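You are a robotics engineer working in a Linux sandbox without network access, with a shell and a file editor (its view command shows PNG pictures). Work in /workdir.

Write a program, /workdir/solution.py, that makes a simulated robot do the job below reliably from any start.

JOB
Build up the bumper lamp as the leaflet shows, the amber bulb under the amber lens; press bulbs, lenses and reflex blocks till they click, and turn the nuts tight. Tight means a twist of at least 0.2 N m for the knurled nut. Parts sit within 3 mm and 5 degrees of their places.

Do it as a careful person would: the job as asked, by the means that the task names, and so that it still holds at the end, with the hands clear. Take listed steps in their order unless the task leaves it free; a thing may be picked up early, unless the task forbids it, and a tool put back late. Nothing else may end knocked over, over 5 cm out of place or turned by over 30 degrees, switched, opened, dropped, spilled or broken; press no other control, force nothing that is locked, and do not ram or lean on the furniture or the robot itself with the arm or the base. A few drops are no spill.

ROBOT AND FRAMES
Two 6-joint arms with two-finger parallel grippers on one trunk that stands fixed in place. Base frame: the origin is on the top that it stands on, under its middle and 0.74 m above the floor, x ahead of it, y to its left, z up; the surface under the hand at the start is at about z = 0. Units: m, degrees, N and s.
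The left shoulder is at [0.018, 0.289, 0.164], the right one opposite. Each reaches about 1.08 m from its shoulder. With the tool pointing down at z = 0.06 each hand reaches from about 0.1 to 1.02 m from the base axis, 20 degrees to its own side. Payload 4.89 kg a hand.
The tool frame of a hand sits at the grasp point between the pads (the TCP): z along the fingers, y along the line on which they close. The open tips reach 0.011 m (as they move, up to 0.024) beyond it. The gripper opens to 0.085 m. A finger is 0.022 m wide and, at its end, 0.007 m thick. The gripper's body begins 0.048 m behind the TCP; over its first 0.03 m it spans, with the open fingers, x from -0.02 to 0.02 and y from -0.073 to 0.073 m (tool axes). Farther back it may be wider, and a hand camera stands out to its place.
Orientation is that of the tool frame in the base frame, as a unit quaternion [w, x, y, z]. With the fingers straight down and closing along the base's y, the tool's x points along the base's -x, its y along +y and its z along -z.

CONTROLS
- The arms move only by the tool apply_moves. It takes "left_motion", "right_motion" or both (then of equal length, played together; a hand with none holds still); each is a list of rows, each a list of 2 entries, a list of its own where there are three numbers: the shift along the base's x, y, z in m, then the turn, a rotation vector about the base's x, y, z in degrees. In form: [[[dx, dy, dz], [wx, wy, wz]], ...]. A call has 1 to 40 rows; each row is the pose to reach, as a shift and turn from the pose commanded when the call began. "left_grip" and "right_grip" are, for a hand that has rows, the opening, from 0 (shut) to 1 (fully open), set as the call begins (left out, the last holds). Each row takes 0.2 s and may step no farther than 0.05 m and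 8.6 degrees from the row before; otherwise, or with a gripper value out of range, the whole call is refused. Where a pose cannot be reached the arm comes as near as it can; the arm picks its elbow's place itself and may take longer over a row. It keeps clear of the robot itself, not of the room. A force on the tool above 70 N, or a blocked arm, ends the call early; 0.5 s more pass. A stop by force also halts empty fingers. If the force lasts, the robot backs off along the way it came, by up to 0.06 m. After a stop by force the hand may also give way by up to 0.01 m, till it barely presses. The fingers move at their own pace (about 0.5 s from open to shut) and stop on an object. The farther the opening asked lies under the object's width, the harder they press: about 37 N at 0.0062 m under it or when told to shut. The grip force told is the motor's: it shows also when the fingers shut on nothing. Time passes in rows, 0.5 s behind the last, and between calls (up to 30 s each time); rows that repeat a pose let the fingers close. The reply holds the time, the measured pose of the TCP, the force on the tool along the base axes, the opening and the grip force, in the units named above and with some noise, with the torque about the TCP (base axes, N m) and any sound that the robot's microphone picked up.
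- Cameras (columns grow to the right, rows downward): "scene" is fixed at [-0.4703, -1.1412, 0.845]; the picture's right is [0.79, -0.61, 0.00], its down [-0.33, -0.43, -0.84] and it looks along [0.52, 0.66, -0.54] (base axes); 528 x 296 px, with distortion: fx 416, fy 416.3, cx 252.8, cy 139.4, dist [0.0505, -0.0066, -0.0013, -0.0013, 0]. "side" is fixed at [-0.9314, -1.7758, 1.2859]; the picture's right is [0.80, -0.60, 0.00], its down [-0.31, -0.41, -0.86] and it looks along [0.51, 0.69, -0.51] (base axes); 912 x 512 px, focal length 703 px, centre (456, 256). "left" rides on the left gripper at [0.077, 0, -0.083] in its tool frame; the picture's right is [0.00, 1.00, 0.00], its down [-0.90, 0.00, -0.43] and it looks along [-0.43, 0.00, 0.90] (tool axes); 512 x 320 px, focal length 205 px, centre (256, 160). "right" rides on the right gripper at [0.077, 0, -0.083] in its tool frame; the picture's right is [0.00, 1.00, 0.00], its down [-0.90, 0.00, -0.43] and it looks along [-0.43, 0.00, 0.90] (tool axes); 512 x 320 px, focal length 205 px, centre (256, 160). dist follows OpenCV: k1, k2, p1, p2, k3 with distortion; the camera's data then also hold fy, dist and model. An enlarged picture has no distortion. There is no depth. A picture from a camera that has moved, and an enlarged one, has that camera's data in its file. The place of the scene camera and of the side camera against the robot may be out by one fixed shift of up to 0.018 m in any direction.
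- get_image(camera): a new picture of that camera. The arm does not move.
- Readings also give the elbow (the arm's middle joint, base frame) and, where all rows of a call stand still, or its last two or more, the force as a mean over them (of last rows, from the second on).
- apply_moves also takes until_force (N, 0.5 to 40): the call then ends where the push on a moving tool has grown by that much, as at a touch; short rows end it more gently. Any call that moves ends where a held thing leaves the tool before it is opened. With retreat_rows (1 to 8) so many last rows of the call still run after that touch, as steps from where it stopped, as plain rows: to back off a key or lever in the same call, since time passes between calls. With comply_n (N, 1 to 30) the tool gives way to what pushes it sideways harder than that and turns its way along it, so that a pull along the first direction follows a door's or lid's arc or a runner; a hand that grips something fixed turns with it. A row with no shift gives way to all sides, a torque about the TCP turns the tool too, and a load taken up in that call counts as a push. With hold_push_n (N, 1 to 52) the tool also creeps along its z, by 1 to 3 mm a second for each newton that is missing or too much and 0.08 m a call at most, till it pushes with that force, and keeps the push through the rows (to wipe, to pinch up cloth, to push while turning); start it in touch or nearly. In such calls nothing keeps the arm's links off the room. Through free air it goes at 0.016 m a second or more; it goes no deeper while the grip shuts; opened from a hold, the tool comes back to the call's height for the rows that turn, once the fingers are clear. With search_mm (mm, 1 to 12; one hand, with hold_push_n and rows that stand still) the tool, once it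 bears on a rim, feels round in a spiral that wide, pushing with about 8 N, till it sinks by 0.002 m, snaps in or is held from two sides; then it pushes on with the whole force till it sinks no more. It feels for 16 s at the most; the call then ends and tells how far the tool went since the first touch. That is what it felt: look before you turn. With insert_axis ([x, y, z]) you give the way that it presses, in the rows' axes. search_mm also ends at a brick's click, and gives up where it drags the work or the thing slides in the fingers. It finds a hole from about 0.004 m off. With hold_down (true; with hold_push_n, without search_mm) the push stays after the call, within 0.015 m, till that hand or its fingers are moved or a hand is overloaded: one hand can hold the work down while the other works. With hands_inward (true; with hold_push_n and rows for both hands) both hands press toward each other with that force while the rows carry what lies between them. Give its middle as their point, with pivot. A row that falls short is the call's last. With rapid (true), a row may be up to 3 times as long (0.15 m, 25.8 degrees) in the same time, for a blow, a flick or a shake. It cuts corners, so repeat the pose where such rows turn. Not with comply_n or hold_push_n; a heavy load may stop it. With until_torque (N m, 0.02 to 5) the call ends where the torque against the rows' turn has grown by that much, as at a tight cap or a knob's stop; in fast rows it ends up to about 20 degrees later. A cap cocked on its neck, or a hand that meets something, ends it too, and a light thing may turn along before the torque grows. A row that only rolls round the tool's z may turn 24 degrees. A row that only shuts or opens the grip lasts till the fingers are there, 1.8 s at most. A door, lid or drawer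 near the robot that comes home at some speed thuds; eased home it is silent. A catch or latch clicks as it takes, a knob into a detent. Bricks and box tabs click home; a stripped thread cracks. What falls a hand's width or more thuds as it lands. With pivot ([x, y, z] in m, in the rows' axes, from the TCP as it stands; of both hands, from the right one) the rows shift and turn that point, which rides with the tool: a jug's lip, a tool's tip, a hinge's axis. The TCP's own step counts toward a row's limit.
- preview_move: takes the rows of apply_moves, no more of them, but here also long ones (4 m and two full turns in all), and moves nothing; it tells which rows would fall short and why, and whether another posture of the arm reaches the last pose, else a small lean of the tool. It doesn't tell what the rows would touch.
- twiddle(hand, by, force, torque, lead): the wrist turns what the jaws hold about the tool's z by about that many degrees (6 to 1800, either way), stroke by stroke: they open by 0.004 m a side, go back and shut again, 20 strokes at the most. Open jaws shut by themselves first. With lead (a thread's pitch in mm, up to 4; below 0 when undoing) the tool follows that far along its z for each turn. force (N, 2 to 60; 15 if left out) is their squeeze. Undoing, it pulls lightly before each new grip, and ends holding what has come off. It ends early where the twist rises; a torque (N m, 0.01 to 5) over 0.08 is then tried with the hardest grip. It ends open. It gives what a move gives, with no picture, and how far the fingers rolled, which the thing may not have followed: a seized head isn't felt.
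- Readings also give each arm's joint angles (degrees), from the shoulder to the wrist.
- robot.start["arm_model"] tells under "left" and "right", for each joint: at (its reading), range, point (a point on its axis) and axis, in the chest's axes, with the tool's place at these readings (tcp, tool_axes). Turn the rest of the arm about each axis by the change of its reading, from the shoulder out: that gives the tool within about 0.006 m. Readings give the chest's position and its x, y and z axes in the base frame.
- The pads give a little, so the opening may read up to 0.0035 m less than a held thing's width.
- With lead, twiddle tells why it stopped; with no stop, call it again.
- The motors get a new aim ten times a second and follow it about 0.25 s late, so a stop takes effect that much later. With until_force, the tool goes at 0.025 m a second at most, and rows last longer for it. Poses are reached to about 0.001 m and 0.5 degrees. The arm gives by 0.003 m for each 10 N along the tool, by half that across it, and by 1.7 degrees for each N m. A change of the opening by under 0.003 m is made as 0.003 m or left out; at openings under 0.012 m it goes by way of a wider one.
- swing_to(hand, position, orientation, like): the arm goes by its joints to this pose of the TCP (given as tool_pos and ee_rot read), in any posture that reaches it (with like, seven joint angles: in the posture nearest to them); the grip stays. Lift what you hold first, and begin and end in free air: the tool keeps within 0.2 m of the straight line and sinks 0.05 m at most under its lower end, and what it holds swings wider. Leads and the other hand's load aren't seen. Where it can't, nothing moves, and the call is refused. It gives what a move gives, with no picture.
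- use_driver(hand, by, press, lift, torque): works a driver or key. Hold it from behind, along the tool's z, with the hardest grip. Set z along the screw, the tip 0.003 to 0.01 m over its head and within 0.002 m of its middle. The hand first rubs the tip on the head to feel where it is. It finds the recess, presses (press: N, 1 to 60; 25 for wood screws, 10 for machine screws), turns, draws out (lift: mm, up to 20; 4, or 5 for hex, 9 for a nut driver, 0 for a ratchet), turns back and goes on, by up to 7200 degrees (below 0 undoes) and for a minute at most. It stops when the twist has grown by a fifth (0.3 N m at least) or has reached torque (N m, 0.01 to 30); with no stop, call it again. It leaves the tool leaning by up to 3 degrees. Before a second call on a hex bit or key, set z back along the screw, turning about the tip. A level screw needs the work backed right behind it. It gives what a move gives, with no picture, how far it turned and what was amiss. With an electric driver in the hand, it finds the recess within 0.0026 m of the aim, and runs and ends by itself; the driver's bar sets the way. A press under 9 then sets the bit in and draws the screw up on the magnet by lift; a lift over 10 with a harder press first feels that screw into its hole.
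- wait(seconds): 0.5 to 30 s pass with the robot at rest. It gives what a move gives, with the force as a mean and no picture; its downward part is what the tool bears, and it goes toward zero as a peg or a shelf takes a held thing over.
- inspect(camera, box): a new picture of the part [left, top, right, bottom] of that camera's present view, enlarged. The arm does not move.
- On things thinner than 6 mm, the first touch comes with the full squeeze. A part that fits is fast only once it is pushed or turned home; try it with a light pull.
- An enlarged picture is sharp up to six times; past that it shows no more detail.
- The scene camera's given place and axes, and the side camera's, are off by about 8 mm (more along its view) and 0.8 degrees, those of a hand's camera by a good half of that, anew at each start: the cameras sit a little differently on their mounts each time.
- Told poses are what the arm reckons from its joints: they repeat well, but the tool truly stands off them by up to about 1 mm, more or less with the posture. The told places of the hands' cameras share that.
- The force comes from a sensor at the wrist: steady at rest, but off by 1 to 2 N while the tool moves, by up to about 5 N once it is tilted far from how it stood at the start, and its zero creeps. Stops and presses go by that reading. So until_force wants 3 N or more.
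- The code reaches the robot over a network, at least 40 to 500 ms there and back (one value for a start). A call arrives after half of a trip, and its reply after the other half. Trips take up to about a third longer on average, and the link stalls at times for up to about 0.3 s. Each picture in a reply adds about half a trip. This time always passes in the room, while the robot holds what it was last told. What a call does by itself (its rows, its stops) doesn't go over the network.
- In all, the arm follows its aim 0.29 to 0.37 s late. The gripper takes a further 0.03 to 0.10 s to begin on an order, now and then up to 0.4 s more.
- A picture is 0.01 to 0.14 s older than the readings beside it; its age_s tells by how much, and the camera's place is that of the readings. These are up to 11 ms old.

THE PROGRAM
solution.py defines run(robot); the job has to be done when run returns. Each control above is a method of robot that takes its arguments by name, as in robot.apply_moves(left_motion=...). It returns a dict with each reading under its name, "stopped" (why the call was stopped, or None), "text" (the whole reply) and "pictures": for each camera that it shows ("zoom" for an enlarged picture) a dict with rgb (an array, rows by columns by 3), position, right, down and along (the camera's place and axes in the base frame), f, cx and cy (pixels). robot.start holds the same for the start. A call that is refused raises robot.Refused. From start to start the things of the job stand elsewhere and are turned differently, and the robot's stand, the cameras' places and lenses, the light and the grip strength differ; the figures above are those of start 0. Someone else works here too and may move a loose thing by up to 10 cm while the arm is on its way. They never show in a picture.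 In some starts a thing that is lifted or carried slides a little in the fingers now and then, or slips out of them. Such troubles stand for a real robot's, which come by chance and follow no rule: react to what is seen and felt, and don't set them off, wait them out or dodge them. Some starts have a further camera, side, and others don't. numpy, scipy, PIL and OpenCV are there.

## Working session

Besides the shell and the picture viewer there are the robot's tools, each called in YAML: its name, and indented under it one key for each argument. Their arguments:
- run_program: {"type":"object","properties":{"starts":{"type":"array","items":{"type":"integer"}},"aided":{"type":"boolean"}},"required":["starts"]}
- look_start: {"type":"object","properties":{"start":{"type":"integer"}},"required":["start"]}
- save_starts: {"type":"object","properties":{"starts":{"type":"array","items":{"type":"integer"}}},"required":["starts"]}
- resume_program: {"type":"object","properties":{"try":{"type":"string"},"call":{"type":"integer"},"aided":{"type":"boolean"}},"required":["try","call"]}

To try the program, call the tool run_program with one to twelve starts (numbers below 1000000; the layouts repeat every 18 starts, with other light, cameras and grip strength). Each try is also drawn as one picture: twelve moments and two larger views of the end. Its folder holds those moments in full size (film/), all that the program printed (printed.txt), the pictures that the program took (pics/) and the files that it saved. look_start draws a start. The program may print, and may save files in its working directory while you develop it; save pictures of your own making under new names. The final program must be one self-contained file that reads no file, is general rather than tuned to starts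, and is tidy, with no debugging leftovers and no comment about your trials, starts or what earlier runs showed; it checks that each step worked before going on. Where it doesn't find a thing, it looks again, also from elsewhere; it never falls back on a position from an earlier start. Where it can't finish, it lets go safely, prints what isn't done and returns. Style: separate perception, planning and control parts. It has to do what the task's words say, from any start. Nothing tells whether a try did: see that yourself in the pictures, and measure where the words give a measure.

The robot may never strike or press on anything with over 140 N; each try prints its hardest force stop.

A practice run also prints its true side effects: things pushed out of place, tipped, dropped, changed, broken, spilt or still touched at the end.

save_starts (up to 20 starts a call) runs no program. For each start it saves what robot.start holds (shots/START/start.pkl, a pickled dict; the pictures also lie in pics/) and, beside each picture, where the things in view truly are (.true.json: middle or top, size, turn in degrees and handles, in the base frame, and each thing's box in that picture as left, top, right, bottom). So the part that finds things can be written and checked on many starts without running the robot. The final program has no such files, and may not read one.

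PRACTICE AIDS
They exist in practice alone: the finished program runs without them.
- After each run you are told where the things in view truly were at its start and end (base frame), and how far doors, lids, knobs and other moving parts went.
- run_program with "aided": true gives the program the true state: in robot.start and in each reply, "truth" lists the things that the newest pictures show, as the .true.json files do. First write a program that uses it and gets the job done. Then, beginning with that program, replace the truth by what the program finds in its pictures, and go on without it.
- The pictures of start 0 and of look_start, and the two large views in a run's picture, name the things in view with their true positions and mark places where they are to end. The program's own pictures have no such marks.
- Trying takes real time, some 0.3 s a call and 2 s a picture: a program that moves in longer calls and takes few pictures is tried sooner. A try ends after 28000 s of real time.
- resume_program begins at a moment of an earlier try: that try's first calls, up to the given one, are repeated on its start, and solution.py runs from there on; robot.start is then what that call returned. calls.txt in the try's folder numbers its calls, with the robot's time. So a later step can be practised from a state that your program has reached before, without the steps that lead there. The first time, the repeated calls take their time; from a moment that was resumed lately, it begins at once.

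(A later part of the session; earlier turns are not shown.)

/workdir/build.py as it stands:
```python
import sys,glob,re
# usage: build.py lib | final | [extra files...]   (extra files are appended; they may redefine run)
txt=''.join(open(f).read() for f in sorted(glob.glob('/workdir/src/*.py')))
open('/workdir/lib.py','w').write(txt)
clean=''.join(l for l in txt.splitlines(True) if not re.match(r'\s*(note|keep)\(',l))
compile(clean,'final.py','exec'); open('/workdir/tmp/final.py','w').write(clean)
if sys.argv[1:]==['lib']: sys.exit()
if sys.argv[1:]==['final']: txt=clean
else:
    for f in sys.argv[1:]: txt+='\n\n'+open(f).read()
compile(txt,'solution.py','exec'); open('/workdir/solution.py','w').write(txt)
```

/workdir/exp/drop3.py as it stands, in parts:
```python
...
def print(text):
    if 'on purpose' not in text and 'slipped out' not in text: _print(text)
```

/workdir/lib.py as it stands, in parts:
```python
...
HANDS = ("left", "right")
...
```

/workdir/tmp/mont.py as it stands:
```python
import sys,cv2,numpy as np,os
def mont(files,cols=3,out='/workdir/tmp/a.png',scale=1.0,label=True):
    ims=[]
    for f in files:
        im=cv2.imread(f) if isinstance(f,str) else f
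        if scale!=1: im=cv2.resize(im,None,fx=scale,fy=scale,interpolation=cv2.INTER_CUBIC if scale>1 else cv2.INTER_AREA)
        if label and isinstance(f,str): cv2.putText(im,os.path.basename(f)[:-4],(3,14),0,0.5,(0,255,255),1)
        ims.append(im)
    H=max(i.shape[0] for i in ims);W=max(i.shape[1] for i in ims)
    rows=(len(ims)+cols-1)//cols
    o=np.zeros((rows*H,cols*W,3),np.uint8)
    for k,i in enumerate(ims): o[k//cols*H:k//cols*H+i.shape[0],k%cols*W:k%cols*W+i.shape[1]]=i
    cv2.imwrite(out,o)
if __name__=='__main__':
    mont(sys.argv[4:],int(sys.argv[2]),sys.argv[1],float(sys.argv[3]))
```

run_program:
  starts: [735,738,740,742]

```text
start 735: the program ran to its end; ended at 1469 s after 536 calls; force stops 0; side effects: none; picture: runs/056_start735/film.png
truly, at the start (base frame, m): chrome reflector middle [0.103, -0.061, 0.01], turned -131.0 degrees; chrome reflector middle [0.152, -0.229, 0.01], turned -114.0 degrees; chrome reflector middle [0.175, 0.085, 0.01], turned -147.0 degrees; lamp bezel middle [0.349, -0.209, 0.018], turned -90.0 degrees; amber bulb middle [0.38, 0.002, 0.01], turned 127.0 degrees; clear bulb middle [0.223, 0.23, 0.01], turned 68.0 degrees; clear bulb middle [0.372, 0.232, 0.01], turned 28.0 degrees; amber lamp lens middle [0.465, -0.632, 0.022], turned 94.0 degrees; red lamp lens middle [0.199, -0.532, 0.022], turned -134.0 degrees; white lamp lens middle [0.254, -0.762, 0.022], turned -134.0 degrees; red reflex block middle [0.387, -0.542, 0.013], turned -102.0 degrees; red reflex block middle [0.101, -0.704, 0.013], turned -70.0 degrees; knurled nut middle [0.298, -0.662, 0.008], turned -114.0 degrees; knurled nut middle [0.093, -0.639, 0.008], turned 108.0 degrees; leaflet middle [0.569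, -0.209, 0.133], turned -79.0 degrees; bezel rest middle [0.349, -0.209, 0.006], turned -90.0 degrees
truly, at the end (base frame, m): chrome reflector middle [0.25, -0.187, 0.034], turned -90.0 degrees; chrome reflector middle [0.25, -0.251, 0.034], turned -90.0 degrees; chrome reflector middle [0.25, -0.314, 0.034], turned 90.0 degrees; lamp bezel middle [0.349, -0.209, 0.018], turned -90.0 degrees; amber bulb middle [0.25, -0.186, 0.049], turned 89.0 degrees; clear bulb middle [0.25, -0.314, 0.049], turned 89.0 degrees; clear bulb middle [0.25, -0.25, 0.049], turned 90.0 degrees; amber lamp lens middle [0.25, -0.186, 0.051], turned 90.0 degrees; red lamp lens middle [0.25, -0.25, 0.051], turned -90.0 degrees; white lamp lens middle [0.25, -0.314, 0.051], turned -90.0 degrees; red reflex block middle [0.387, -0.542, 0.013], turned -102.0 degrees; red reflex block middle [0.101, -0.704, 0.013], turned -70.0 degrees; knurled nut middle [0.298, -0.662, 0.008], turned -114.0 degrees; knurled nut middle [0.093, -0.639, 0.008], turned 108.0 degrees
bad left
The left camera could not be calibrated and is not used.
While fitting the reflector: the reflector was not gripped as planned.
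While fitting the reflector: the right hand lost what it held.
While fitting the reflector: the reflector slipped out of the fingers.
While fitting the reflex block: the reflex block lies where no grasp was found for it.
While fitting the reflex block: the reflex block lies where no grasp was found for it.
While fitting the reflex block: the reflex block lies where no grasp was found for it.
While fitting the reflex block: the reflex block lies where no grasp was found for it.
While fitting the reflex block: the reflex block lies where no grasp was found for it.
While fitting the reflex block: the reflex block lies where no grasp was found for it.
While fitting the reflex block: the reflex block lies where no grasp was found for it.
While fitting the reflex block: the reflex block lies where no grasp was found for it.
While fitting the reflex block: the reflex block lies where no grasp was found for it.
While fitting the reflex block: the reflex block lies where no grasp was found for it.
While fitting the reflex block: the reflex block lies where no grasp was found for it.
While fitting the reflex block: the reflex block lies where no grasp was found for it.
Stopped: the reflex block could not be fitted. Not fitted: reflex block, reflex block, bezel, nut, nut.

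start 738: the program ran to its end; ended at 1315 s after 534 calls; force stops 0; side effects: none; picture: runs/056_start738/film.png
truly, at the start (base frame, m): chrome reflector middle [0.157, 0.263, 0.01], turned -166.0 degrees; chrome reflector middle [0.08, 0.103, 0.01], turned -142.0 degrees; chrome reflector middle [0.413, 0.12, 0.01], turned 53.0 degrees; lamp bezel middle [0.402, -0.132, 0.015], turned 93.0 degrees; amber bulb middle [0.123, 0.023, 0.01], turned -84.0 degrees; clear bulb middle [0.092, -0.191, 0.01], turned 85.0 degrees; clear bulb middle [0.396, 0.294, 0.01], turned -18.0 degrees; amber lamp lens middle [0.261, -0.672, 0.022], turned 151.0 degrees; red lamp lens middle [0.451, -0.424, 0.022], turned 88.0 degrees; white lamp lens middle [0.089, -0.272, 0.022], turned -62.0 degrees; red reflex block middle [0.493, -0.612, 0.013], turned 158.0 degrees; red reflex block middle [0.062, -0.575, 0.013], turned -34.0 degrees; knurled nut middle [0.29, -0.399, 0.008], turned 87.0 degrees; knurled nut middle [0.262, -0.556, 0.008], turned 104.0 degrees; leaflet middle [0.607, -0.153, 0.133], turned -87.0 degrees; parts box middle [0.645, -0.67, 0.05], turned -86.0 degrees
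truly, at the end (base frame, m): chrome reflector middle [0.251, -0.086, 0.034], turned -90.0 degrees; chrome reflector middle [0.25, -0.214, 0.034], turned 90.0 degrees; chrome reflector middle [0.25, -0.15, 0.034], turned -90.0 degrees; lamp bezel middle [0.402, -0.132, 0.015], turned 93.0 degrees; amber bulb middle [0.25, -0.086, 0.049], turned 89.0 degrees; clear bulb middle [0.25, -0.214, 0.049], turned 89.0 degrees; clear bulb middle [0.25, -0.15, 0.049], turned 90.0 degrees; amber lamp lens middle [0.25, -0.086, 0.051], turned 90.0 degrees; red lamp lens middle [0.25, -0.15, 0.051], turned 90.0 degrees; white lamp lens middle [0.25, -0.214, 0.051], turned -90.0 degrees; red reflex block middle [0.25, -0.259, 0.037], turned 91.0 degrees; red reflex block middle [0.062, -0.575, 0.013], turned -34.0 degrees; knurled nut middle [0.29, -0.399, 0.008], turned 87.0 degrees; knurled nut middle [0.262, -0.556, 0.008], turned 104.0 degrees
bad right
The right camera could not be calibrated and is not used.
Stopped: the reflex block could not be found. Not fitted: reflex block, bezel, nut, nut.

start 740: the program ran to its end; ended at 602 s after 185 calls; force stops 0; side effects: none; picture: runs/056_start740/film.png
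truly, at the start (base frame, m): chrome reflector middle [0.216, 0.586, 0.01], turned 56.0 degrees; chrome reflector middle [0.1, 0.716, 0.01], turned -55.0 degrees; chrome reflector middle [0.401, 0.621, 0.01], turned 117.0 degrees; lamp bezel middle [0.399, 0.208, 0.018], turned -104.0 degrees; amber bulb middle [0.424, 0.416, 0.01], turned -15.0 degrees; clear bulb middle [0.143, 0.582, 0.01], turned -48.0 degrees; clear bulb middle [0.396, 0.728, 0.01], turned -17.0 degrees; amber lamp lens middle [0.202, -0.169, 0.022], turned -170.0 degrees; red lamp lens middle [0.412, -0.138, 0.022], turned -84.0 degrees; white lamp lens middle [0.143, 0.234, 0.022], turned -124.0 degrees; red reflex block middle [0.262, -0.08, 0.013], turned 123.0 degrees; red reflex block middle [0.097, 0.05, 0.013], turned 65.0 degrees; knurled nut middle [0.32, -0.051, 0.008], turned 78.0 degrees; knurled nut middle [0.256, -0.297, 0.008], turned -154.0 degrees; bezel rest middle [0.399, 0.208, 0.006], turned -104.0 degrees; leaflet middle [0.598, 0.298, 0.133], turned -91.0 degrees
truly, at the end (base frame, m): chrome reflector middle [0.216, 0.586, 0.01], turned 56.0 degrees; chrome reflector middle [0.251, 0.25, 0.034], turned -90.0 degrees; chrome reflector middle [0.251, 0.186, 0.034], turned 90.0 degrees; lamp bezel middle [0.399, 0.208, 0.018], turned -104.0 degrees; amber bulb middle [0.424, 0.416, 0.01], turned -15.0 degrees; clear bulb middle [0.143, 0.582, 0.01], turned -48.0 degrees; clear bulb middle [0.396, 0.728, 0.01], turned -17.0 degrees; amber lamp lens middle [0.202, -0.169, 0.022], turned -170.0 degrees; red lamp lens middle [0.412, -0.138, 0.022], turned -84.0 degrees; white lamp lens middle [0.143, 0.234, 0.022], turned -124.0 degrees; red reflex block middle [0.262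, -0.08, 0.013], turned 123.0 degrees; red reflex block middle [0.097, 0.05, 0.013], turned 65.0 degrees; knurled nut middle [0.32, -0.051, 0.008], turned 78.0 degrees; knurled nut middle [0.256, -0.297, 0.008], turned -154.0 degrees
bad right
The right camera could not be calibrated and is not used.
While fitting the reflector: the reflector lies where no grasp was found for it.
While fitting the reflector: the reflector lies where no grasp was found for it.
While fitting the reflector: the reflector lies where no grasp was found for it.
While fitting the reflector: the reflector lies where no grasp was found for it.
While fitting the reflector: the reflector lies where no grasp was found for it.
While fitting the reflector: the reflector lies where no grasp was found for it.
While fitting the reflector: the reflector lies where no grasp was found for it.
While fitting the reflector: the reflector lies where no grasp was found for it.
While fitting the reflector: the reflector lies where no grasp was found for it.
While fitting the reflector: the reflector lies where no grasp was found for it.
While fitting the reflector: the reflector lies where no grasp was found for it.
While fitting the reflector: the reflector lies where no grasp was found for it.
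Stopped: the reflector could not be fitted. Not fitted: reflector, clear bulb, clear bulb, amber bulb, white lens, red lens, amber lens, reflex block, reflex block, bezel, nut, nut.

start 742: the program ran to its end; ended at 1837 s after 692 calls; force stops 0; side effects: none; picture: runs/056_start742/film.png
truly, at the start (base frame, m): chrome reflector middle [0.335, 0.662, 0.01], turned -67.0 degrees; chrome reflector middle [0.237, 0.58, 0.01], turned -91.0 degrees; chrome reflector middle [0.19, 0.468, 0.01], turned -87.0 degrees; lamp bezel middle [0.362, 0.199, 0.017], turned 100.0 degrees; amber bulb middle [0.384, 0.525, 0.01], turned -68.0 degrees; clear bulb middle [0.103, 0.534, 0.01], turned -162.0 degrees; clear bulb middle [0.431, 0.427, 0.01], turned 50.0 degrees; amber lamp lens middle [0.296, -0.316, 0.022], turned 129.0 degrees; red lamp lens middle [0.297, -0.204, 0.022], turned 121.0 degrees; white lamp lens middle [0.056, -0.161, 0.022], turned 115.0 degrees; red reflex block middle [0.395, -0.334, 0.013], turned 75.0 degrees; red reflex block middle [0.117, -0.064, 0.013], turned 175.0 degrees; knurled nut middle [0.261, -0.081, 0.008], turned 61.0 degrees; knurled nut middle [0.556, -0.093, 0.008], turned -79.0 degrees; bezel rest middle [0.379, 0.166, 0.006], turned -95.0 degrees; leaflet middle [0.592, 0.225, 0.133], turned -89.0 degrees
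truly, at the end (base frame, m): chrome reflector middle [0.25, 0.214, 0.034], turned -90.0 degrees; chrome reflector middle [0.25, 0.086, 0.034], turned -90.0 degrees; chrome reflector middle [0.25, 0.15, 0.034], turned -90.0 degrees; lamp bezel middle [0.251, 0.151, 0.036], turned 90.0 degrees; amber bulb middle [0.25, 0.214, 0.049], turned -91.0 degrees; clear bulb middle [0.25, 0.15, 0.049], turned 90.0 degrees; clear bulb middle [0.25, 0.086, 0.049], turned -89.0 degrees; amber lamp lens middle [0.25, 0.214, 0.051], turned -90.0 degrees; red lamp lens middle [0.25, 0.15, 0.051], turned -90.0 degrees; white lamp lens middle [0.25, 0.086, 0.051], turned 90.0 degrees; red reflex block middle [0.25, 0.259, 0.037], turned -90.0 degrees; red reflex block middle [0.25, 0.041, 0.037], turned 90.0 degrees; knurled nut middle [0.25, 0.0, 0.049], turned 15.0 degrees; knurled nut middle [0.556, -0.093, 0.008], turned -79.0 degrees
bad left
The left camera could not be calibrated and is not used.
While fitting the reflector: the reflector was not gripped as planned.
Stopped: the nut could not be found. Not fitted: nut.
```

```bash
cd /workdir; grep -n "def is_blank" -A6 src/*.py | cut -d- -f3-; cd tmp; python3 - <<'E'
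from dev import *
from PIL import Image
D={}
for f in glob.glob('/workdir/shots/*/pics/000_left.png')+glob.glob('/workdir/runs/*/pics/000_left.png'):
    d=f.split('/')[3]; s=int(d.split('start')[-1])
    if s in D: continue
    D[s]=[np.array(Image.open(f.replace('left',h)).convert('RGB')) for h in HANDS]
v=sorted((round(float(np.median(im))),s,h,round(float((im.min(axis=2)>250).mean()),2)) for s,ims in D.items() for h,im in enumerate(ims))
print(len(D),v[:6],v[-8:])
ims=[D[s][h][:,:,::-1].copy() for _,s,h,_ in v[-2:]+v[:1]]
for f in sorted(glob.glob('/workdir/runs/029_start222/pics/*.png'))[:40]:
    if 'left' in f and '000_' not in f and len(ims)<6: ims.append(cv2.imread(f))
mont(ims,3)
E
```

```text
src/20_picture.py:7:def is_blank(rgb):
    """Whether most of a picture is washed out or black."""
    return np.mean((rgb.min(axis=2) > 245) | (rgb.max(axis=2) < 8)) > 0.5


class View:
    """What a hand's camera can see from one posture of the robot."""
208 [(75, 504, 0, 0.0), (87, 713, 0, 0.0), (88, 233, 1, 0.0), (90, 1, 0, 0.0), (90, 404, 0, 0.0), (91, 20, 1, 0.0)] [(155, 325, 1, 0.0), (158, 715, 1, 0.0), (162, 311, 1, 0.0), (162, 346, 1, 0.0), (162, 717, 1, 0.0), (164, 350, 1, 0.0), (166, 403, 1, 0.0), (254, 222, 0, 0.77)]
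```

View /workdir/tmp/a.png

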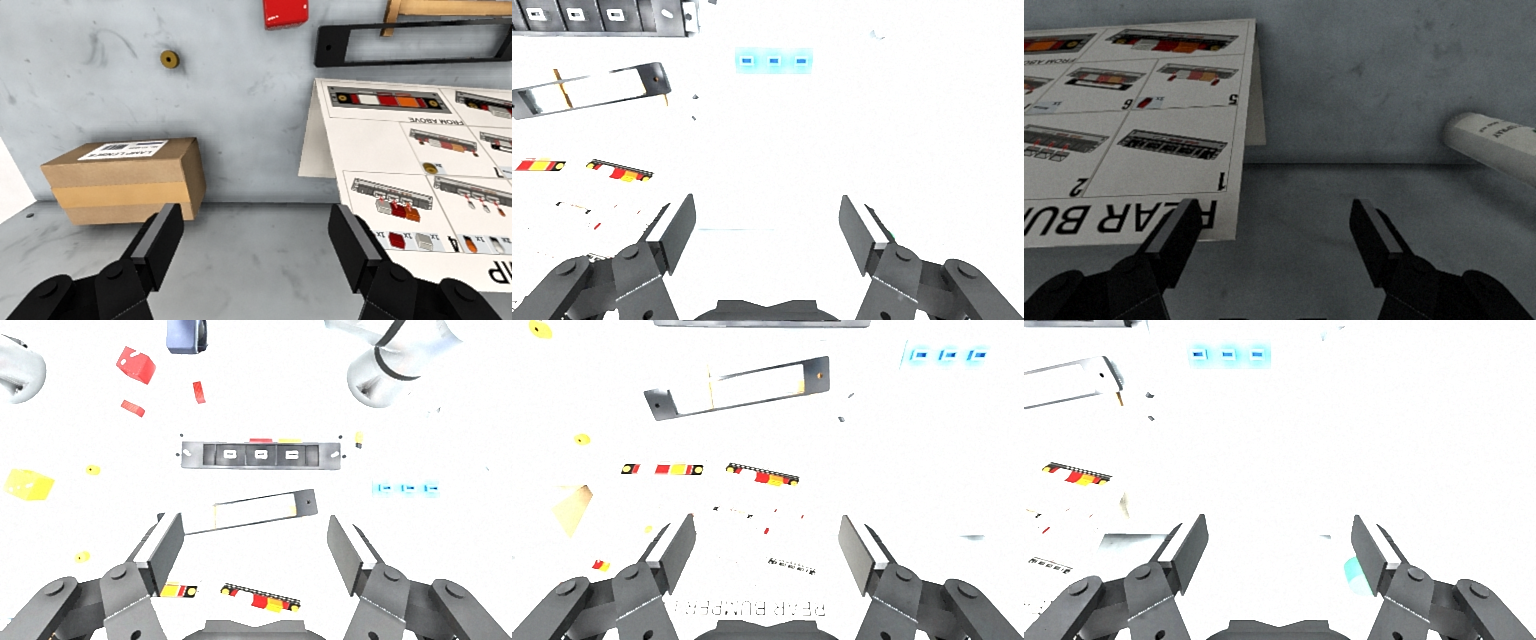

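```bash
cd /workdir && ls && python3 build.py lib && python3 tmp/lint.py | grep -v "undefined .* top"; python3 build.py final && wc -l solution.py && grep -n "note(\|keep(\|truth\|open(\|pickle" solution.py | head; diff -r src src_056 && echo same
```

```text
build.py
exp
lib.py
pics
runs
shots
solution.py
src
src_020
src_022
src_023
src_025
src_026
src_027
src_028
src_029
src_033
src_034
src_035
src_038
src_040
src_047
src_048
src_050
src_056
start0
tmp
2676 lines
2675 solution.py
same
```

run_program:
  starts: [801,802,803,804,805,806,807,808,809,810,811,812]

```text
start 801: the program ran to its end; ended at 1402 s after 500 calls; force stops 1, the hardest at 73 N; side effects: none; picture: runs/057_start801/film.png
truly, at the start (base frame, m): chrome reflector middle [0.162, 0.023, 0.01], turned 171.0 degrees; chrome reflector middle [0.074, -0.124, 0.01], turned 104.0 degrees; chrome reflector middle [0.455, 0.182, 0.01], turned 127.0 degrees; lamp bezel middle [0.354, -0.248, 0.018], turned -89.0 degrees; amber bulb middle [0.252, 0.003, 0.01], turned -32.0 degrees; clear bulb middle [0.384, 0.234, 0.01], turned -162.0 degrees; clear bulb middle [0.437, -0.156, 0.01], turned -32.0 degrees; amber lamp lens middle [0.075, -0.629, 0.022], turned 104.0 degrees; red lamp lens middle [0.502, -0.701, 0.022], turned -31.0 degrees; white lamp lens middle [0.277, -0.534, 0.022], turned -30.0 degrees; red reflex block middle [0.159, -0.573, 0.013], turned -81.0 degrees; red reflex block middle [0.474, -0.496, 0.013], turned 172.0 degrees; knurled nut middle [0.486, -0.563, 0.008], turned -132.0 degrees; knurled nut middle [0.284, -0.614, 0.008], turned -168.0 degrees; leaflet middle [0.593, -0.244, 0.133], turned -92.0 degrees; parts box middle [0.645,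 -0.77, 0.05], turned -86.0 degrees
truly, at the end (base frame, m): chrome reflector middle [0.25, -0.25, 0.034], turned 90.0 degrees; chrome reflector middle [0.25, -0.315, 0.034], turned 90.0 degrees; lamp bezel middle [0.251, -0.251, 0.036], turned 90.0 degrees; amber lamp lens middle [0.25, -0.186, 0.051], turned 90.0 degrees; red lamp lens middle [0.25, -0.25, 0.051], turned -90.0 degrees; white lamp lens middle [0.25, -0.314, 0.051], turned 90.0 degrees; red reflex block middle [0.25, -0.141, 0.037], turned -90.0 degrees; red reflex block middle [0.25, -0.359, 0.037], turned 91.0 degrees; knurled nut middle [0.25, -0.1, 0.049], turned -52.0 degrees; knurled nut middle [0.25, -0.4, 0.05], turned 14.0 degrees
The lamp is built up.

start 802: the program ran to its end; ended at 1631 s after 543 calls; force stops 0; side effects: none; picture: runs/057_start802/film.png
truly, at the start (base frame, m): chrome reflector middle [0.173, 0.36, 0.01], turned 83.0 degrees; chrome reflector middle [0.418, 0.077, 0.01], turned -37.0 degrees; chrome reflector middle [0.205, 0.104, 0.01], turned 152.0 degrees; lamp bezel middle [0.428, -0.166, 0.012], turned -94.0 degrees; amber bulb middle [0.061, 0.163, 0.01], turned 178.0 degrees; clear bulb middle [0.142, 0.011, 0.01], turned 48.0 degrees; clear bulb middle [0.398, 0.224, 0.01], turned 142.0 degrees; amber lamp lens middle [0.28, -0.418, 0.022], turned -107.0 degrees; red lamp lens middle [0.104, -0.217, 0.022], turned 110.0 degrees; white lamp lens middle [0.4, -0.528, 0.022], turned 34.0 degrees; red reflex block middle [0.154, -0.534, 0.013], turned -90.0 degrees; red reflex block middle [0.288, -0.545, 0.013], turned 0.0 degrees; knurled nut middle [0.516, -0.469, 0.008], turned 31.0 degrees; knurled nut middle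 [0.223, -0.603, 0.008], turned -97.0 degrees; leaflet middle [0.604, -0.055, 0.133], turned -91.0 degrees; parts box middle [0.645, -0.67, 0.05], turned -86.0 degrees
truly, at the end (base frame, m): chrome reflector middle [0.251, -0.086, 0.034], turned 90.0 degrees; chrome reflector middle [0.251, -0.151, 0.034], turned 90.0 degrees; chrome reflector middle [0.25, -0.214, 0.034], turned 90.0 degrees; lamp bezel middle [0.25, -0.149, 0.036], turned 90.0 degrees; clear bulb middle [0.25, -0.15, 0.049], turned 89.0 degrees; amber lamp lens middle [0.25, -0.086, 0.051], turned -90.0 degrees; red lamp lens middle [0.25, -0.15, 0.051], turned 90.0 degrees; white lamp lens middle [0.25, -0.214, 0.051], turned 90.0 degrees; red reflex block middle [0.25, -0.041, 0.037], turned 90.0 degrees; red reflex block middle [0.25, -0.259, 0.037], turned -90.0 degrees; knurled nut middle [0.25, -0.3, 0.05], turned -96.0 degrees; knurled nut middle [0.25, 0.0, 0.05], turned -170.0 degrees
While fitting the amber bulb: the amber bulb was not gripped as planned.
The lamp is built up.

start 803: the program ran to its end; ended at 1576 s after 515 calls; force stops 0; side effects: none; picture: runs/057_start803/film.png
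truly, at the start (base frame, m): chrome reflector middle [0.356, 0.137, 0.01], turned -55.0 degrees; chrome reflector middle [0.196, 0.266, 0.01], turned 69.0 degrees; chrome reflector middle [0.194, 0.151, 0.01], turned -113.0 degrees; lamp bezel middle [0.336, -0.113, 0.018], turned -88.0 degrees; amber bulb middle [0.12, 0.18, 0.01], turned -141.0 degrees; clear bulb middle [0.406, 0.341, 0.01], turned -58.0 degrees; clear bulb middle [0.447, 0.249, 0.01], turned -149.0 degrees; amber lamp lens middle [0.105, -0.545, 0.022], turned -164.0 degrees; red lamp lens middle [0.342, -0.436, 0.022], turned -114.0 degrees; white lamp lens middle [0.334, -0.612, 0.022], turned -2.0 degrees; red reflex block middle [0.228, -0.446, 0.013], turned 96.0 degrees; red reflex block middle [0.062, -0.236, 0.013], turned 135.0 degrees; knurled nut middle [0.431, -0.428, 0.008], turned 24.0 degrees; knurled nut middle [0.075, -0.608, 0.008], turned -11.0 degrees; leaflet middle [0.541, -0.14, 0.133], turned -96.0 degrees; bezel rest middle [0.336, -0.113, 0.006], turned -88.0 degrees
truly, at the end (base frame, m): chrome reflector middle [0.2, -0.1, 0.034], turned -90.0 degrees; chrome reflector middle [0.199, -0.035, 0.034], turned 90.0 degrees; chrome reflector middle [0.2, -0.164, 0.034], turned 90.0 degrees; lamp bezel middle [0.199, -0.099, 0.036], turned -90.0 degrees; amber bulb middle [0.2, -0.036, 0.049], turned 90.0 degrees; clear bulb middle [0.2, -0.1, 0.049], turned 90.0 degrees; clear bulb middle [0.2, -0.164, 0.049], turned 91.0 degrees; amber lamp lens middle [0.2, -0.036, 0.051], turned -90.0 degrees; red lamp lens middle [0.2, -0.1, 0.051], turned -90.0 degrees; white lamp lens middle [0.2, -0.164, 0.051], turned -90.0 degrees; red reflex block middle [0.2, 0.009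, 0.037], turned 90.0 degrees; red reflex block middle [0.2, -0.209, 0.037], turned -90.0 degrees; knurled nut middle [0.2, -0.25, 0.049], turned 24.0 degrees; knurled nut middle [0.2, 0.05, 0.049], turned -83.0 degrees
While fitting the reflex block: the reflex block is not where it was.
The lamp is built up.

start 804: the program ran to its end; ended at 1386 s after 487 calls; force stops 0; side effects: none; picture: runs/057_start804/film.png
truly, at the start (base frame, m): chrome reflector middle [0.401, 0.346, 0.01], turned 134.0 degrees; chrome reflector middle [0.393, 0.495, 0.01], turned 121.0 degrees; chrome reflector middle [0.23, 0.512, 0.01], turned 92.0 degrees; lamp bezel middle [0.34, -0.012, 0.015], turned 93.0 degrees; amber bulb middle [0.399, 0.221, 0.01], turned -13.0 degrees; clear bulb middle [0.185, 0.351, 0.01], turned -157.0 degrees; clear bulb middle [0.339, 0.233, 0.01], turned -178.0 degrees; amber lamp lens middle [0.425, -0.126, 0.022], turned -94.0 degrees; red lamp lens middle [0.113, 0.089, 0.022], turned 85.0 degrees; white lamp lens middle [0.129, -0.157, 0.022], turned 29.0 degrees; red reflex block middle [0.442, 0.076, 0.013], turned -25.0 degrees; red reflex block middle [0.077, -0.254, 0.013], turned -85.0 degrees; knurled nut middle [0.432, -0.281, 0.008], turned 173.0 degrees; knurled nut middle [0.36, -0.299, 0.008], turned 160.0 degrees; leaflet middle [0.587, 0.025, 0.133], turned -89.0 degrees; parts box middle [0.645, -0.47, 0.05], turned -86.0 degrees
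truly, at the end (base frame, m): chrome reflector middle [0.25, -0.015, 0.034], turned 90.0 degrees; chrome reflector middle [0.25, 0.05, 0.034], turned 90.0 degrees; chrome reflector middle [0.251, 0.114, 0.034], turned -90.0 degrees; lamp bezel middle [0.25, 0.05, 0.036], turned 90.0 degrees; amber bulb middle [0.25, 0.114, 0.049], turned 90.0 degrees; clear bulb middle [0.25, 0.05, 0.049], turned -89.0 degrees; clear bulb middle [0.25, -0.014, 0.049], turned 90.0 degrees; amber lamp lens middle [0.25, 0.114, 0.051], turned -90.0 degrees; red lamp lens middle [0.25, 0.05, 0.051], turned 90.0 degrees; white lamp lens middle [0.25, -0.014, 0.051], turned 90.0 degrees; red reflex block middle [0.25, -0.059, 0.037], turned 89.0 degrees; red reflex block middle [0.25, 0.159, 0.037], turned -90.0 degrees; knurled nut middle [0.25, 0.2, 0.049], turned -77.0 degrees; knurled nut middle [0.25, -0.1, 0.05], turned -141.0 degrees
While fitting the clear bulb: the clear bulb is not where it was.
The lamp is built up.

start 805: the program ran to its end; ended at 1470 s after 496 calls; force stops 0; side effects: none; picture: runs/057_start805/film.png
truly, at the start (base frame, m): chrome reflector middle [0.404, 0.259, 0.01], turned 7.0 degrees; chrome reflector middle [0.116, 0.3, 0.01], turned 79.0 degrees; chrome reflector middle [0.128, -0.049, 0.01], turned 8.0 degrees; lamp bezel middle [0.394, -0.044, 0.015], turned -86.0 degrees; amber bulb middle [0.38, 0.378, 0.01], turned -4.0 degrees; clear bulb middle [0.164, 0.181, 0.01], turned -20.0 degrees; clear bulb middle [0.118, 0.029, 0.01], turned -41.0 degrees; amber lamp lens middle [0.352, -0.486, 0.022], turned 96.0 degrees; red lamp lens middle [0.21, -0.504, 0.022], turned -41.0 degrees; white lamp lens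 middle [0.283, -0.36, 0.022], turned 127.0 degrees; red reflex block middle [0.093, -0.132, 0.013], turned -51.0 degrees; red reflex block middle [0.34, -0.27, 0.013], turned -115.0 degrees; knurled nut middle [0.33, -0.636, 0.008], turned 50.0 degrees; knurled nut middle [0.462, -0.516, 0.008], turned -26.0 degrees; leaflet middle [0.59, -0.071, 0.133], turned -89.0 degrees; bezel rest middle [0.37, -0.1, 0.006], turned -90.0 degrees
truly, at the end (base frame, m): chrome reflector middle [0.25, -0.1, 0.034], turned -90.0 degrees; chrome reflector middle [0.25, -0.036, 0.034], turned 90.0 degrees; chrome reflector middle [0.251, -0.164, 0.034], turned -90.0 degrees; lamp bezel middle [0.25, -0.099, 0.036], turned -90.0 degrees; amber bulb middle [0.25, -0.036, 0.049], turned 90.0 degrees; clear bulb middle [0.25, -0.164, 0.049], turned 89.0 degrees; clear bulb middle [0.25, -0.1, 0.049], turned 90.0 degrees; amber lamp lens middle [0.25, -0.036, 0.051], turned 90.0 degrees; red lamp lens middle [0.25, -0.1, 0.051], turned 90.0 degrees; white lamp lens middle [0.25, -0.164, 0.051], turned 90.0 degrees; red reflex block middle [0.25, -0.209, 0.037], turned -90.0 degrees; red reflex block middle [0.25, 0.009, 0.037], turned -90.0 degrees; knurled nut middle [0.25, 0.05, 0.049], turned -58.0 degrees; knurled nut middle [0.25, -0.25, 0.05], turned 107.0 degrees
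While fitting the red lens: the right hand lost what it held.
While fitting the red lens: the red lens slipped out of the fingers.
The lamp is built up.

start 806: the program ran to its end; ended at 1572 s after 565 calls; force stops 0; side effects: none; picture: runs/057_start806/film.png
truly, at the start (base frame, m): chrome reflector middle [0.22, 0.29, 0.01], turned -57.0 degrees; chrome reflector middle [0.251, 0.411, 0.01], turned 56.0 degrees; chrome reflector middle [0.387, 0.335, 0.01], turned 151.0 degrees; lamp bezel middle [0.323, -0.108, 0.017], turned 94.0 degrees; amber bulb middle [0.346, 0.248, 0.01], turned 114.0 degrees; clear bulb middle [0.113, 0.147, 0.01], turned 168.0 degrees; clear bulb middle [0.399, 0.129, 0.01], turned -114.0 degrees; amber lamp lens middle [0.162, -0.534, 0.022], turned 150.0 degrees; red lamp lens middle [0.31, -0.332, 0.022], turned -60.0 degrees; white lamp lens middle [0.293, -0.497, 0.022], turned -92.0 degrees; red reflex block middle [0.226, -0.344, 0.013], turned -63.0 degrees; red reflex block middle [0.033, -0.299, 0.013], turned -111.0 degrees; knurled nut middle [0.291, -0.407, 0.008], turned -52.0 degrees; knurled nut middle [0.43, -0.47, 0.008], turned -45.0 degrees; leaflet middle [0.548, -0.076, 0.133], turned -88.0 degrees; bezel rest middle [0.37, -0.05, 0.006], turned -90.0 degrees
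truly, at the end (base frame, m): chrome reflector middle [0.25, -0.114, 0.034], turned 90.0 degrees; chrome reflector middle [0.251, 0.013, 0.034], turned 90.0 degrees; chrome reflector middle [0.25, -0.05, 0.034], turned 91.0 degrees; lamp bezel middle [0.251, -0.05, 0.036], turned -90.0 degrees; amber bulb middle [0.25, 0.014, 0.049], turned 91.0 degrees; clear bulb middle [0.25, -0.05, 0.049], turned 90.0 degrees; clear bulb middle [0.25, -0.114, 0.049], turned 90.0 degrees; amber lamp lens middle [0.25, 0.014, 0.051], turned 90.0 degrees; red lamp lens middle [0.25, -0.05, 0.051], turned -90.0 degrees; white lamp lens middle [0.25, -0.114, 0.051], turned 90.0 degrees; red reflex block middle [0.25, -0.159, 0.037], turned 90.0 degrees; red reflex block middle [0.25, 0.059, 0.037], turned 90.0 degrees; knurled nut middle [0.25, -0.2, 0.049], turned 59.0 degrees; knurled nut middle [0.25, 0.1, 0.049], turned -150.0 degrees
While fitting the white lens: the right hand lost what it held.
While fitting the white lens: the white lens slipped out of the fingers.
While fitting the bezel: the bezel could not be reached: the fingers met something.
While fitting the bezel: the bezel could not be reached: the fingers met something.
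The lamp is built up.

start 807: the program ran to its end; ended at 1728 s after 581 calls; force stops 0; side effects: none; picture: runs/057_start807/film.png
truly, at the start (base frame, m): chrome reflector middle [0.103, -0.061, 0.01], turned -131.0 degrees; chrome reflector middle [0.152, -0.229, 0.01], turned -114.0 degrees; chrome reflector middle [0.175, 0.085, 0.01], turned -147.0 degrees; lamp bezel middle [0.349, -0.209, 0.018], turned -90.0 degrees; amber bulb middle [0.38, 0.002, 0.01], turned 127.0 degrees; clear bulb middle [0.223, 0.23, 0.01], turned 68.0 degrees; clear bulb middle [0.372, 0.232, 0.01], turned 28.0 degrees; amber lamp lens middle [0.465, -0.632, 0.022], turned 94.0 degrees; red lamp lens middle [0.199, -0.532, 0.022], turned -134.0 degrees; white lamp lens middle [0.254, -0.762, 0.022], turned -134.0 degrees; red reflex block middle [0.387, -0.542, 0.013], turned -102.0 degrees; red reflex block middle [0.101, -0.704, 0.013], turned -70.0 degrees; knurled nut middle [0.298, -0.662, 0.008], turned -114.0 degrees; knurled nut middle [0.094, -0.639, 0.008], turned 108.0 degrees; leaflet middle [0.569, -0.209, 0.133], turned -79.0 degrees; bulb stand middle [0.315, 0.07, 0.008], turned -90.0 degrees
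truly, at the end (base frame, m): chrome reflector middle [0.25, -0.187, 0.034], turned 90.0 degrees; chrome reflector middle [0.25, -0.314, 0.034], turned -90.0 degrees; chrome reflector middle [0.25, -0.25, 0.034], turned -90.0 degrees; lamp bezel middle [0.249, -0.251, 0.036], turned -90.0 degrees; clear bulb middle [0.25, -0.25, 0.049], turned 91.0 degrees; amber lamp lens middle [0.25, -0.186, 0.051], turned 90.0 degrees; red lamp lens middle [0.25, -0.25, 0.051], turned -90.0 degrees; white lamp lens middle [0.25, -0.314, 0.051], turned -90.0 degrees; red reflex block middle [0.25, -0.359, 0.037], turned -90.0 degrees; red reflex block middle [0.25, -0.141, 0.037], turned 90.0 degrees; knurled nut middle [0.25, -0.4, 0.049], turned -129.0 degrees; knurled nut middle [0.25, -0.1, 0.049], turned 38.0 degrees
The lamp is built up.

start 808: the program ran to its end; ended at 1453 s after 477 calls; force stops 0; side effects: none; picture: runs/057_start808/film.png
truly, at the start (base frame, m): chrome reflector middle [0.258, 0.351, 0.01], turned 95.0 degrees; chrome reflector middle [0.409, 0.391, 0.01], turned -137.0 degrees; chrome reflector middle [0.069, 0.253, 0.01], turned -90.0 degrees; lamp bezel middle [0.357, 0.015, 0.018], turned 75.0 degrees; amber bulb middle [0.138, 0.204, 0.01], turned -27.0 degrees; clear bulb middle [0.146, 0.058, 0.01], turned 107.0 degrees; clear bulb middle [0.326, 0.296, 0.012], turned -34.0 degrees; amber lamp lens middle [0.353, -0.453, 0.022], turned 2.0 degrees; red lamp lens middle [0.374, -0.286, 0.022], turned 172.0 degrees; white lamp lens middle [0.01, -0.168, 0.022], turned -30.0 degrees; red reflex block middle [0.097, -0.202, 0.013], turned 69.0 degrees; red reflex block middle [0.174, -0.221, 0.013], turned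 -60.0 degrees; knurled nut middle [0.14, -0.02, 0.008], turned 32.0 degrees; knurled nut middle [0.322, -0.2, 0.008], turned 33.0 degrees; spray can middle [0.665, 0.61, 0.1], turned -96.0 degrees; leaflet middle [0.591, 0.011, 0.133], turned -82.0 degrees
truly, at the end (base frame, m): chrome reflector middle [0.251, 0.115, 0.034], turned 90.0 degrees; chrome reflector middle [0.25, -0.014, 0.034], turned 90.0 degrees; lamp bezel middle [0.25, 0.049, 0.036], turned 90.0 degrees; amber bulb middle [0.25, 0.114, 0.049], turned -89.0 degrees; clear bulb middle [0.25, -0.014, 0.049], turned -92.0 degrees; amber lamp lens middle [0.25, 0.114, 0.051], turned -90.0 degrees; red lamp lens middle [0.25, 0.05, 0.051], turned -90.0 degrees; white lamp lens middle [0.25, -0.014, 0.051], turned 90.0 degrees; red reflex block middle [0.25, 0.159, 0.037], turned 90.0 degrees; red reflex block middle [0.25, -0.059, 0.037], turned 90.0 degrees; knurled nut middle [0.25, -0.1, 0.05], turned 87.0 degrees; knurled nut middle [0.25, 0.2, 0.049], turned 171.0 degrees
While fitting the reflex block: the reflex block is not where it was.
The lamp is built up.

start 809: the program ran to its end; ended at 1637 s after 498 calls; force stops 0; side effects: none; picture: runs/057_start809/film.png
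truly, at the start (base frame, m): chrome reflector middle [0.215, 0.163, 0.01], turned -131.0 degrees; chrome reflector middle [0.386, 0.374, 0.01], turned 20.0 degrees; chrome reflector middle [0.056, 0.293, 0.01], turned 101.0 degrees; lamp bezel middle [0.399, -0.112, 0.018], turned -85.0 degrees; amber bulb middle [0.494, 0.125, 0.01], turned 117.0 degrees; clear bulb middle [0.31, 0.056, 0.01], turned 142.0 degrees; clear bulb middle [0.114, 0.186, 0.01], turned 0.0 degrees; amber lamp lens middle [0.398, -0.552, 0.022], turned 159.0 degrees; red lamp lens middle [0.263, -0.339, 0.022], turned 14.0 degrees; white lamp lens middle [0.056, -0.167, 0.022], turned 27.0 degrees; red reflex block middle [0.423, -0.358, 0.013], turned 45.0 degrees; red reflex block middle [0.227, -0.595, 0.013], turned 4.0 degrees; knurled nut middle [0.374, -0.416, 0.008], turned -16.0 degrees; knurled nut middle [0.268, -0.426, 0.008], turned 84.0 degrees; leaflet middle [0.611, -0.18, 0.133], turned -93.0 degrees; parts box middle [0.645, -0.62, 0.05], turned -86.0 degrees
truly, at the end (base frame, m): chrome reflector middle [0.25, -0.164, 0.034], turned -90.0 degrees; chrome reflector middle [0.25, -0.1, 0.034], turned 90.0 degrees; chrome reflector middle [0.251, -0.036, 0.034], turned 90.0 degrees; lamp bezel middle [0.251, -0.099, 0.036], turned -90.0 degrees; amber bulb middle [0.25, -0.036, 0.049], turned 91.0 degrees; clear bulb middle [0.25, -0.164, 0.049], turned 89.0 degrees; clear bulb middle [0.25, -0.1, 0.049], turned 89.0 degrees; amber lamp lens middle [0.25, -0.036, 0.051], turned 90.0 degrees; red lamp lens middle [0.25, -0.1, 0.051], turned -90.0 degrees; white lamp lens middle [0.25, -0.164, 0.051], turned 90.0 degrees; red reflex block middle [0.25, -0.209,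 0.037], turned 91.0 degrees; red reflex block middle [0.25, 0.009, 0.037], turned 90.0 degrees; knurled nut middle [0.25, 0.05, 0.049], turned 31.0 degrees
While fitting the clear bulb: the clear bulb was not gripped as planned.
The lamp is built up.

start 810: the program ran to its end; ended at 1550 s after 554 calls; force stops 0; side effects: none; picture: runs/057_start810/film.png
truly, at the start (base frame, m): chrome reflector middle [0.157, 0.263, 0.01], turned -166.0 degrees; chrome reflector middle [0.08, 0.103, 0.01], turned -142.0 degrees; chrome reflector middle [0.413, 0.12, 0.01], turned 53.0 degrees; lamp bezel middle [0.402, -0.132, 0.015], turned 93.0 degrees; amber bulb middle [0.123, 0.023, 0.01], turned -84.0 degrees; clear bulb middle [0.092, -0.191, 0.01], turned 85.0 degrees; clear bulb middle [0.396, 0.294, 0.01], turned -18.0 degrees; amber lamp lens middle [0.261, -0.672, 0.022], turned 151.0 degrees; red lamp lens middle [0.451, -0.424, 0.022], turned 88.0 degrees; white lamp lens middle [0.089, -0.272, 0.022], turned -62.0 degrees; red reflex block middle [0.493, -0.612, 0.013], turned 158.0 degrees; red reflex block middle [0.062, -0.575, 0.013], turned -34.0 degrees; knurled nut middle [0.29, -0.399, 0.008], turned 87.0 degrees; knurled nut middle [0.262, -0.556, 0.008], turned 104.0 degrees; parts box middle [0.645, -0.67, 0.05], turned -86.0 degrees; leaflet middle [0.607, -0.153, 0.133], turned -87.0 degrees
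truly, at the end (base frame, m): chrome reflector middle [0.25, -0.086, 0.034], turned -90.0 degrees; chrome reflector middle [0.25, -0.215, 0.034], turned 90.0 degrees; chrome reflector middle [0.25, -0.15, 0.034], turned -90.0 degrees; lamp bezel middle [0.25, -0.15, 0.036], turned -90.0 degrees; amber bulb middle [0.25, -0.086, 0.049], turned 90.0 degrees; clear bulb middle [0.25, -0.214, 0.049], turned 89.0 degrees; clear bulb middle [0.25, -0.15, 0.049], turned 90.0 degrees; amber lamp lens middle [0.25, -0.086, 0.051], turned 90.0 degrees; red lamp lens middle [0.25, -0.15, 0.051], turned 90.0 degrees; white lamp lens middle [0.25, -0.214, 0.051], turned 90.0 degrees; red reflex block middle [0.25, -0.259, 0.037], turned -89.0 degrees; red reflex block middle [0.25, -0.041, 0.037], turned -90.0 degrees; knurled nut middle [0.25, -0.3, 0.05], turned -94.0 degrees; knurled nut middle [0.25, 0.0, 0.049], turned 34.0 degrees
While fitting the bezel: the right hand lost what it held.
While fitting the bezel: the bezel slipped out of the fingers.
The lamp is built up.

start 811: the program ran to its end; ended at 1570 s after 522 calls; force stops 0; side effects: none; picture: runs/057_start811/film.png
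truly, at the start (base frame, m): chrome reflector middle [0.133, 0.241, 0.01], turned 3.0 degrees; chrome reflector middle [0.437, 0.401, 0.01], turned 136.0 degrees; chrome reflector middle [0.179, 0.464, 0.01], turned 152.0 degrees; lamp bezel middle [0.415, -0.031, 0.012], turned 81.0 degrees; amber bulb middle [0.376, 0.315, 0.01], turned 174.0 degrees; clear bulb middle [0.25, 0.583, 0.01], turned -113.0 degrees; clear bulb middle [0.376, 0.493, 0.01], turned 22.0 degrees; amber lamp lens middle [0.281, -0.327, 0.022], turned 22.0 degrees; red lamp lens middle [0.088, 0.119, 0.022], turned -172.0 degrees; white lamp lens middle [0.396, -0.271, 0.022], turned 116.0 degrees; red reflex block middle [0.296, -0.107, 0.013], turned 64.0 degrees; red reflex block middle [0.183, -0.121, 0.013], turned 49.0 degrees; knurled nut middle [0.192, -0.059, 0.008], turned -108.0 degrees; knurled nut middle [0.092, -0.215, 0.008], turned 31.0 degrees; leaflet middle [0.592, 0.077, 0.133], turned -88.0 degrees; spray can middle [0.665, 0.71, 0.1], turned -96.0 degrees
truly, at the end (base frame, m): chrome reflector middle [0.25, 0.086, 0.034], turned 90.0 degrees; chrome reflector middle [0.25, 0.15, 0.034], turned 90.0 degrees; chrome reflector middle [0.25, 0.215, 0.034], turned 90.0 degrees; lamp bezel middle [0.25, 0.149, 0.036], turned 90.0 degrees; amber bulb middle [0.25, 0.214, 0.049], turned -89.0 degrees; clear bulb middle [0.25, 0.15, 0.049], turned -90.0 degrees; clear bulb middle [0.25, 0.086, 0.049], turned -91.0 degrees; amber lamp lens middle [0.25, 0.214, 0.051], turned -90.0 degrees; red lamp lens middle [0.25, 0.15, 0.051], turned 90.0 degrees; white lamp lens middle [0.25, 0.086, 0.051], turned -90.0 degrees; red reflex block middle [0.25, 0.041, 0.037],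 turned 90.0 degrees; red reflex block middle [0.25, 0.259, 0.037], turned 89.0 degrees; knurled nut middle [0.25, 0.0, 0.05], turned 74.0 degrees; knurled nut middle [0.25, 0.3, 0.049], turned 138.0 degrees
While fitting the reflector: the right arm fell short by 0.020 m.
The lamp is built up.

start 812: the program ran to its end; ended at 1605 s after 529 calls; force stops 0; side effects: none; picture: runs/057_start812/film.png
truly, at the start (base frame, m): chrome reflector middle [0.216, 0.586, 0.01], turned 56.0 degrees; chrome reflector middle [0.1, 0.716, 0.01], turned -55.0 degrees; chrome reflector middle [0.401, 0.621, 0.01], turned 117.0 degrees; lamp bezel middle [0.399, 0.208, 0.018], turned -104.0 degrees; amber bulb middle [0.424, 0.416, 0.01], turned -15.0 degrees; clear bulb middle [0.143, 0.582, 0.01], turned -48.0 degrees; clear bulb middle [0.396, 0.728, 0.01], turned -17.0 degrees; amber lamp lens middle [0.202, -0.169, 0.022], turned -170.0 degrees; red lamp lens middle [0.412, -0.138, 0.022], turned -84.0 degrees; white lamp lens middle [0.143, 0.234, 0.022], turned -124.0 degrees; red reflex block middle [0.262, -0.08, 0.013], turned 123.0 degrees; red reflex block middle [0.097, 0.05, 0.013], turned 65.0 degrees; knurled nut middle [0.32, -0.051, 0.008], turned 78.0 degrees; knurled nut middle [0.256, -0.297, 0.008], turned -154.0 degrees; bulb stand middle [0.315, 0.57, 0.008], turned -90.0 degrees; leaflet middle [0.598, 0.298, 0.133], turned -91.0 degrees
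truly, at the end (base frame, m): chrome reflector middle [0.25, 0.314, 0.034], turned 90.0 degrees; chrome reflector middle [0.25, 0.25, 0.034], turned -90.0 degrees; chrome reflector middle [0.251, 0.186, 0.034], turned 90.0 degrees; lamp bezel middle [0.25, 0.25, 0.036], turned 90.0 degrees; amber bulb middle [0.25, 0.314, 0.049], turned -90.0 degrees; clear bulb middle [0.25, 0.25, 0.049], turned -91.0 degrees; clear bulb middle [0.25, 0.186, 0.049], turned -90.0 degrees; amber lamp lens middle [0.25, 0.314, 0.051], turned -90.0 degrees; red lamp lens middle [0.25, 0.25, 0.051], turned -90.0 degrees; white lamp lens middle [0.25, 0.186, 0.051], turned -90.0 degrees; red reflex block middle [0.25, 0.141, 0.037], turned -91.0 degrees; red reflex block middle [0.25, 0.359, 0.037], turned 90.0 degrees; knurled nut middle [0.25, 0.1, 0.05], turned 107.0 degrees; knurled nut middle [0.25, 0.4, 0.049], turned 133.0 degrees
The lamp is built up.
```

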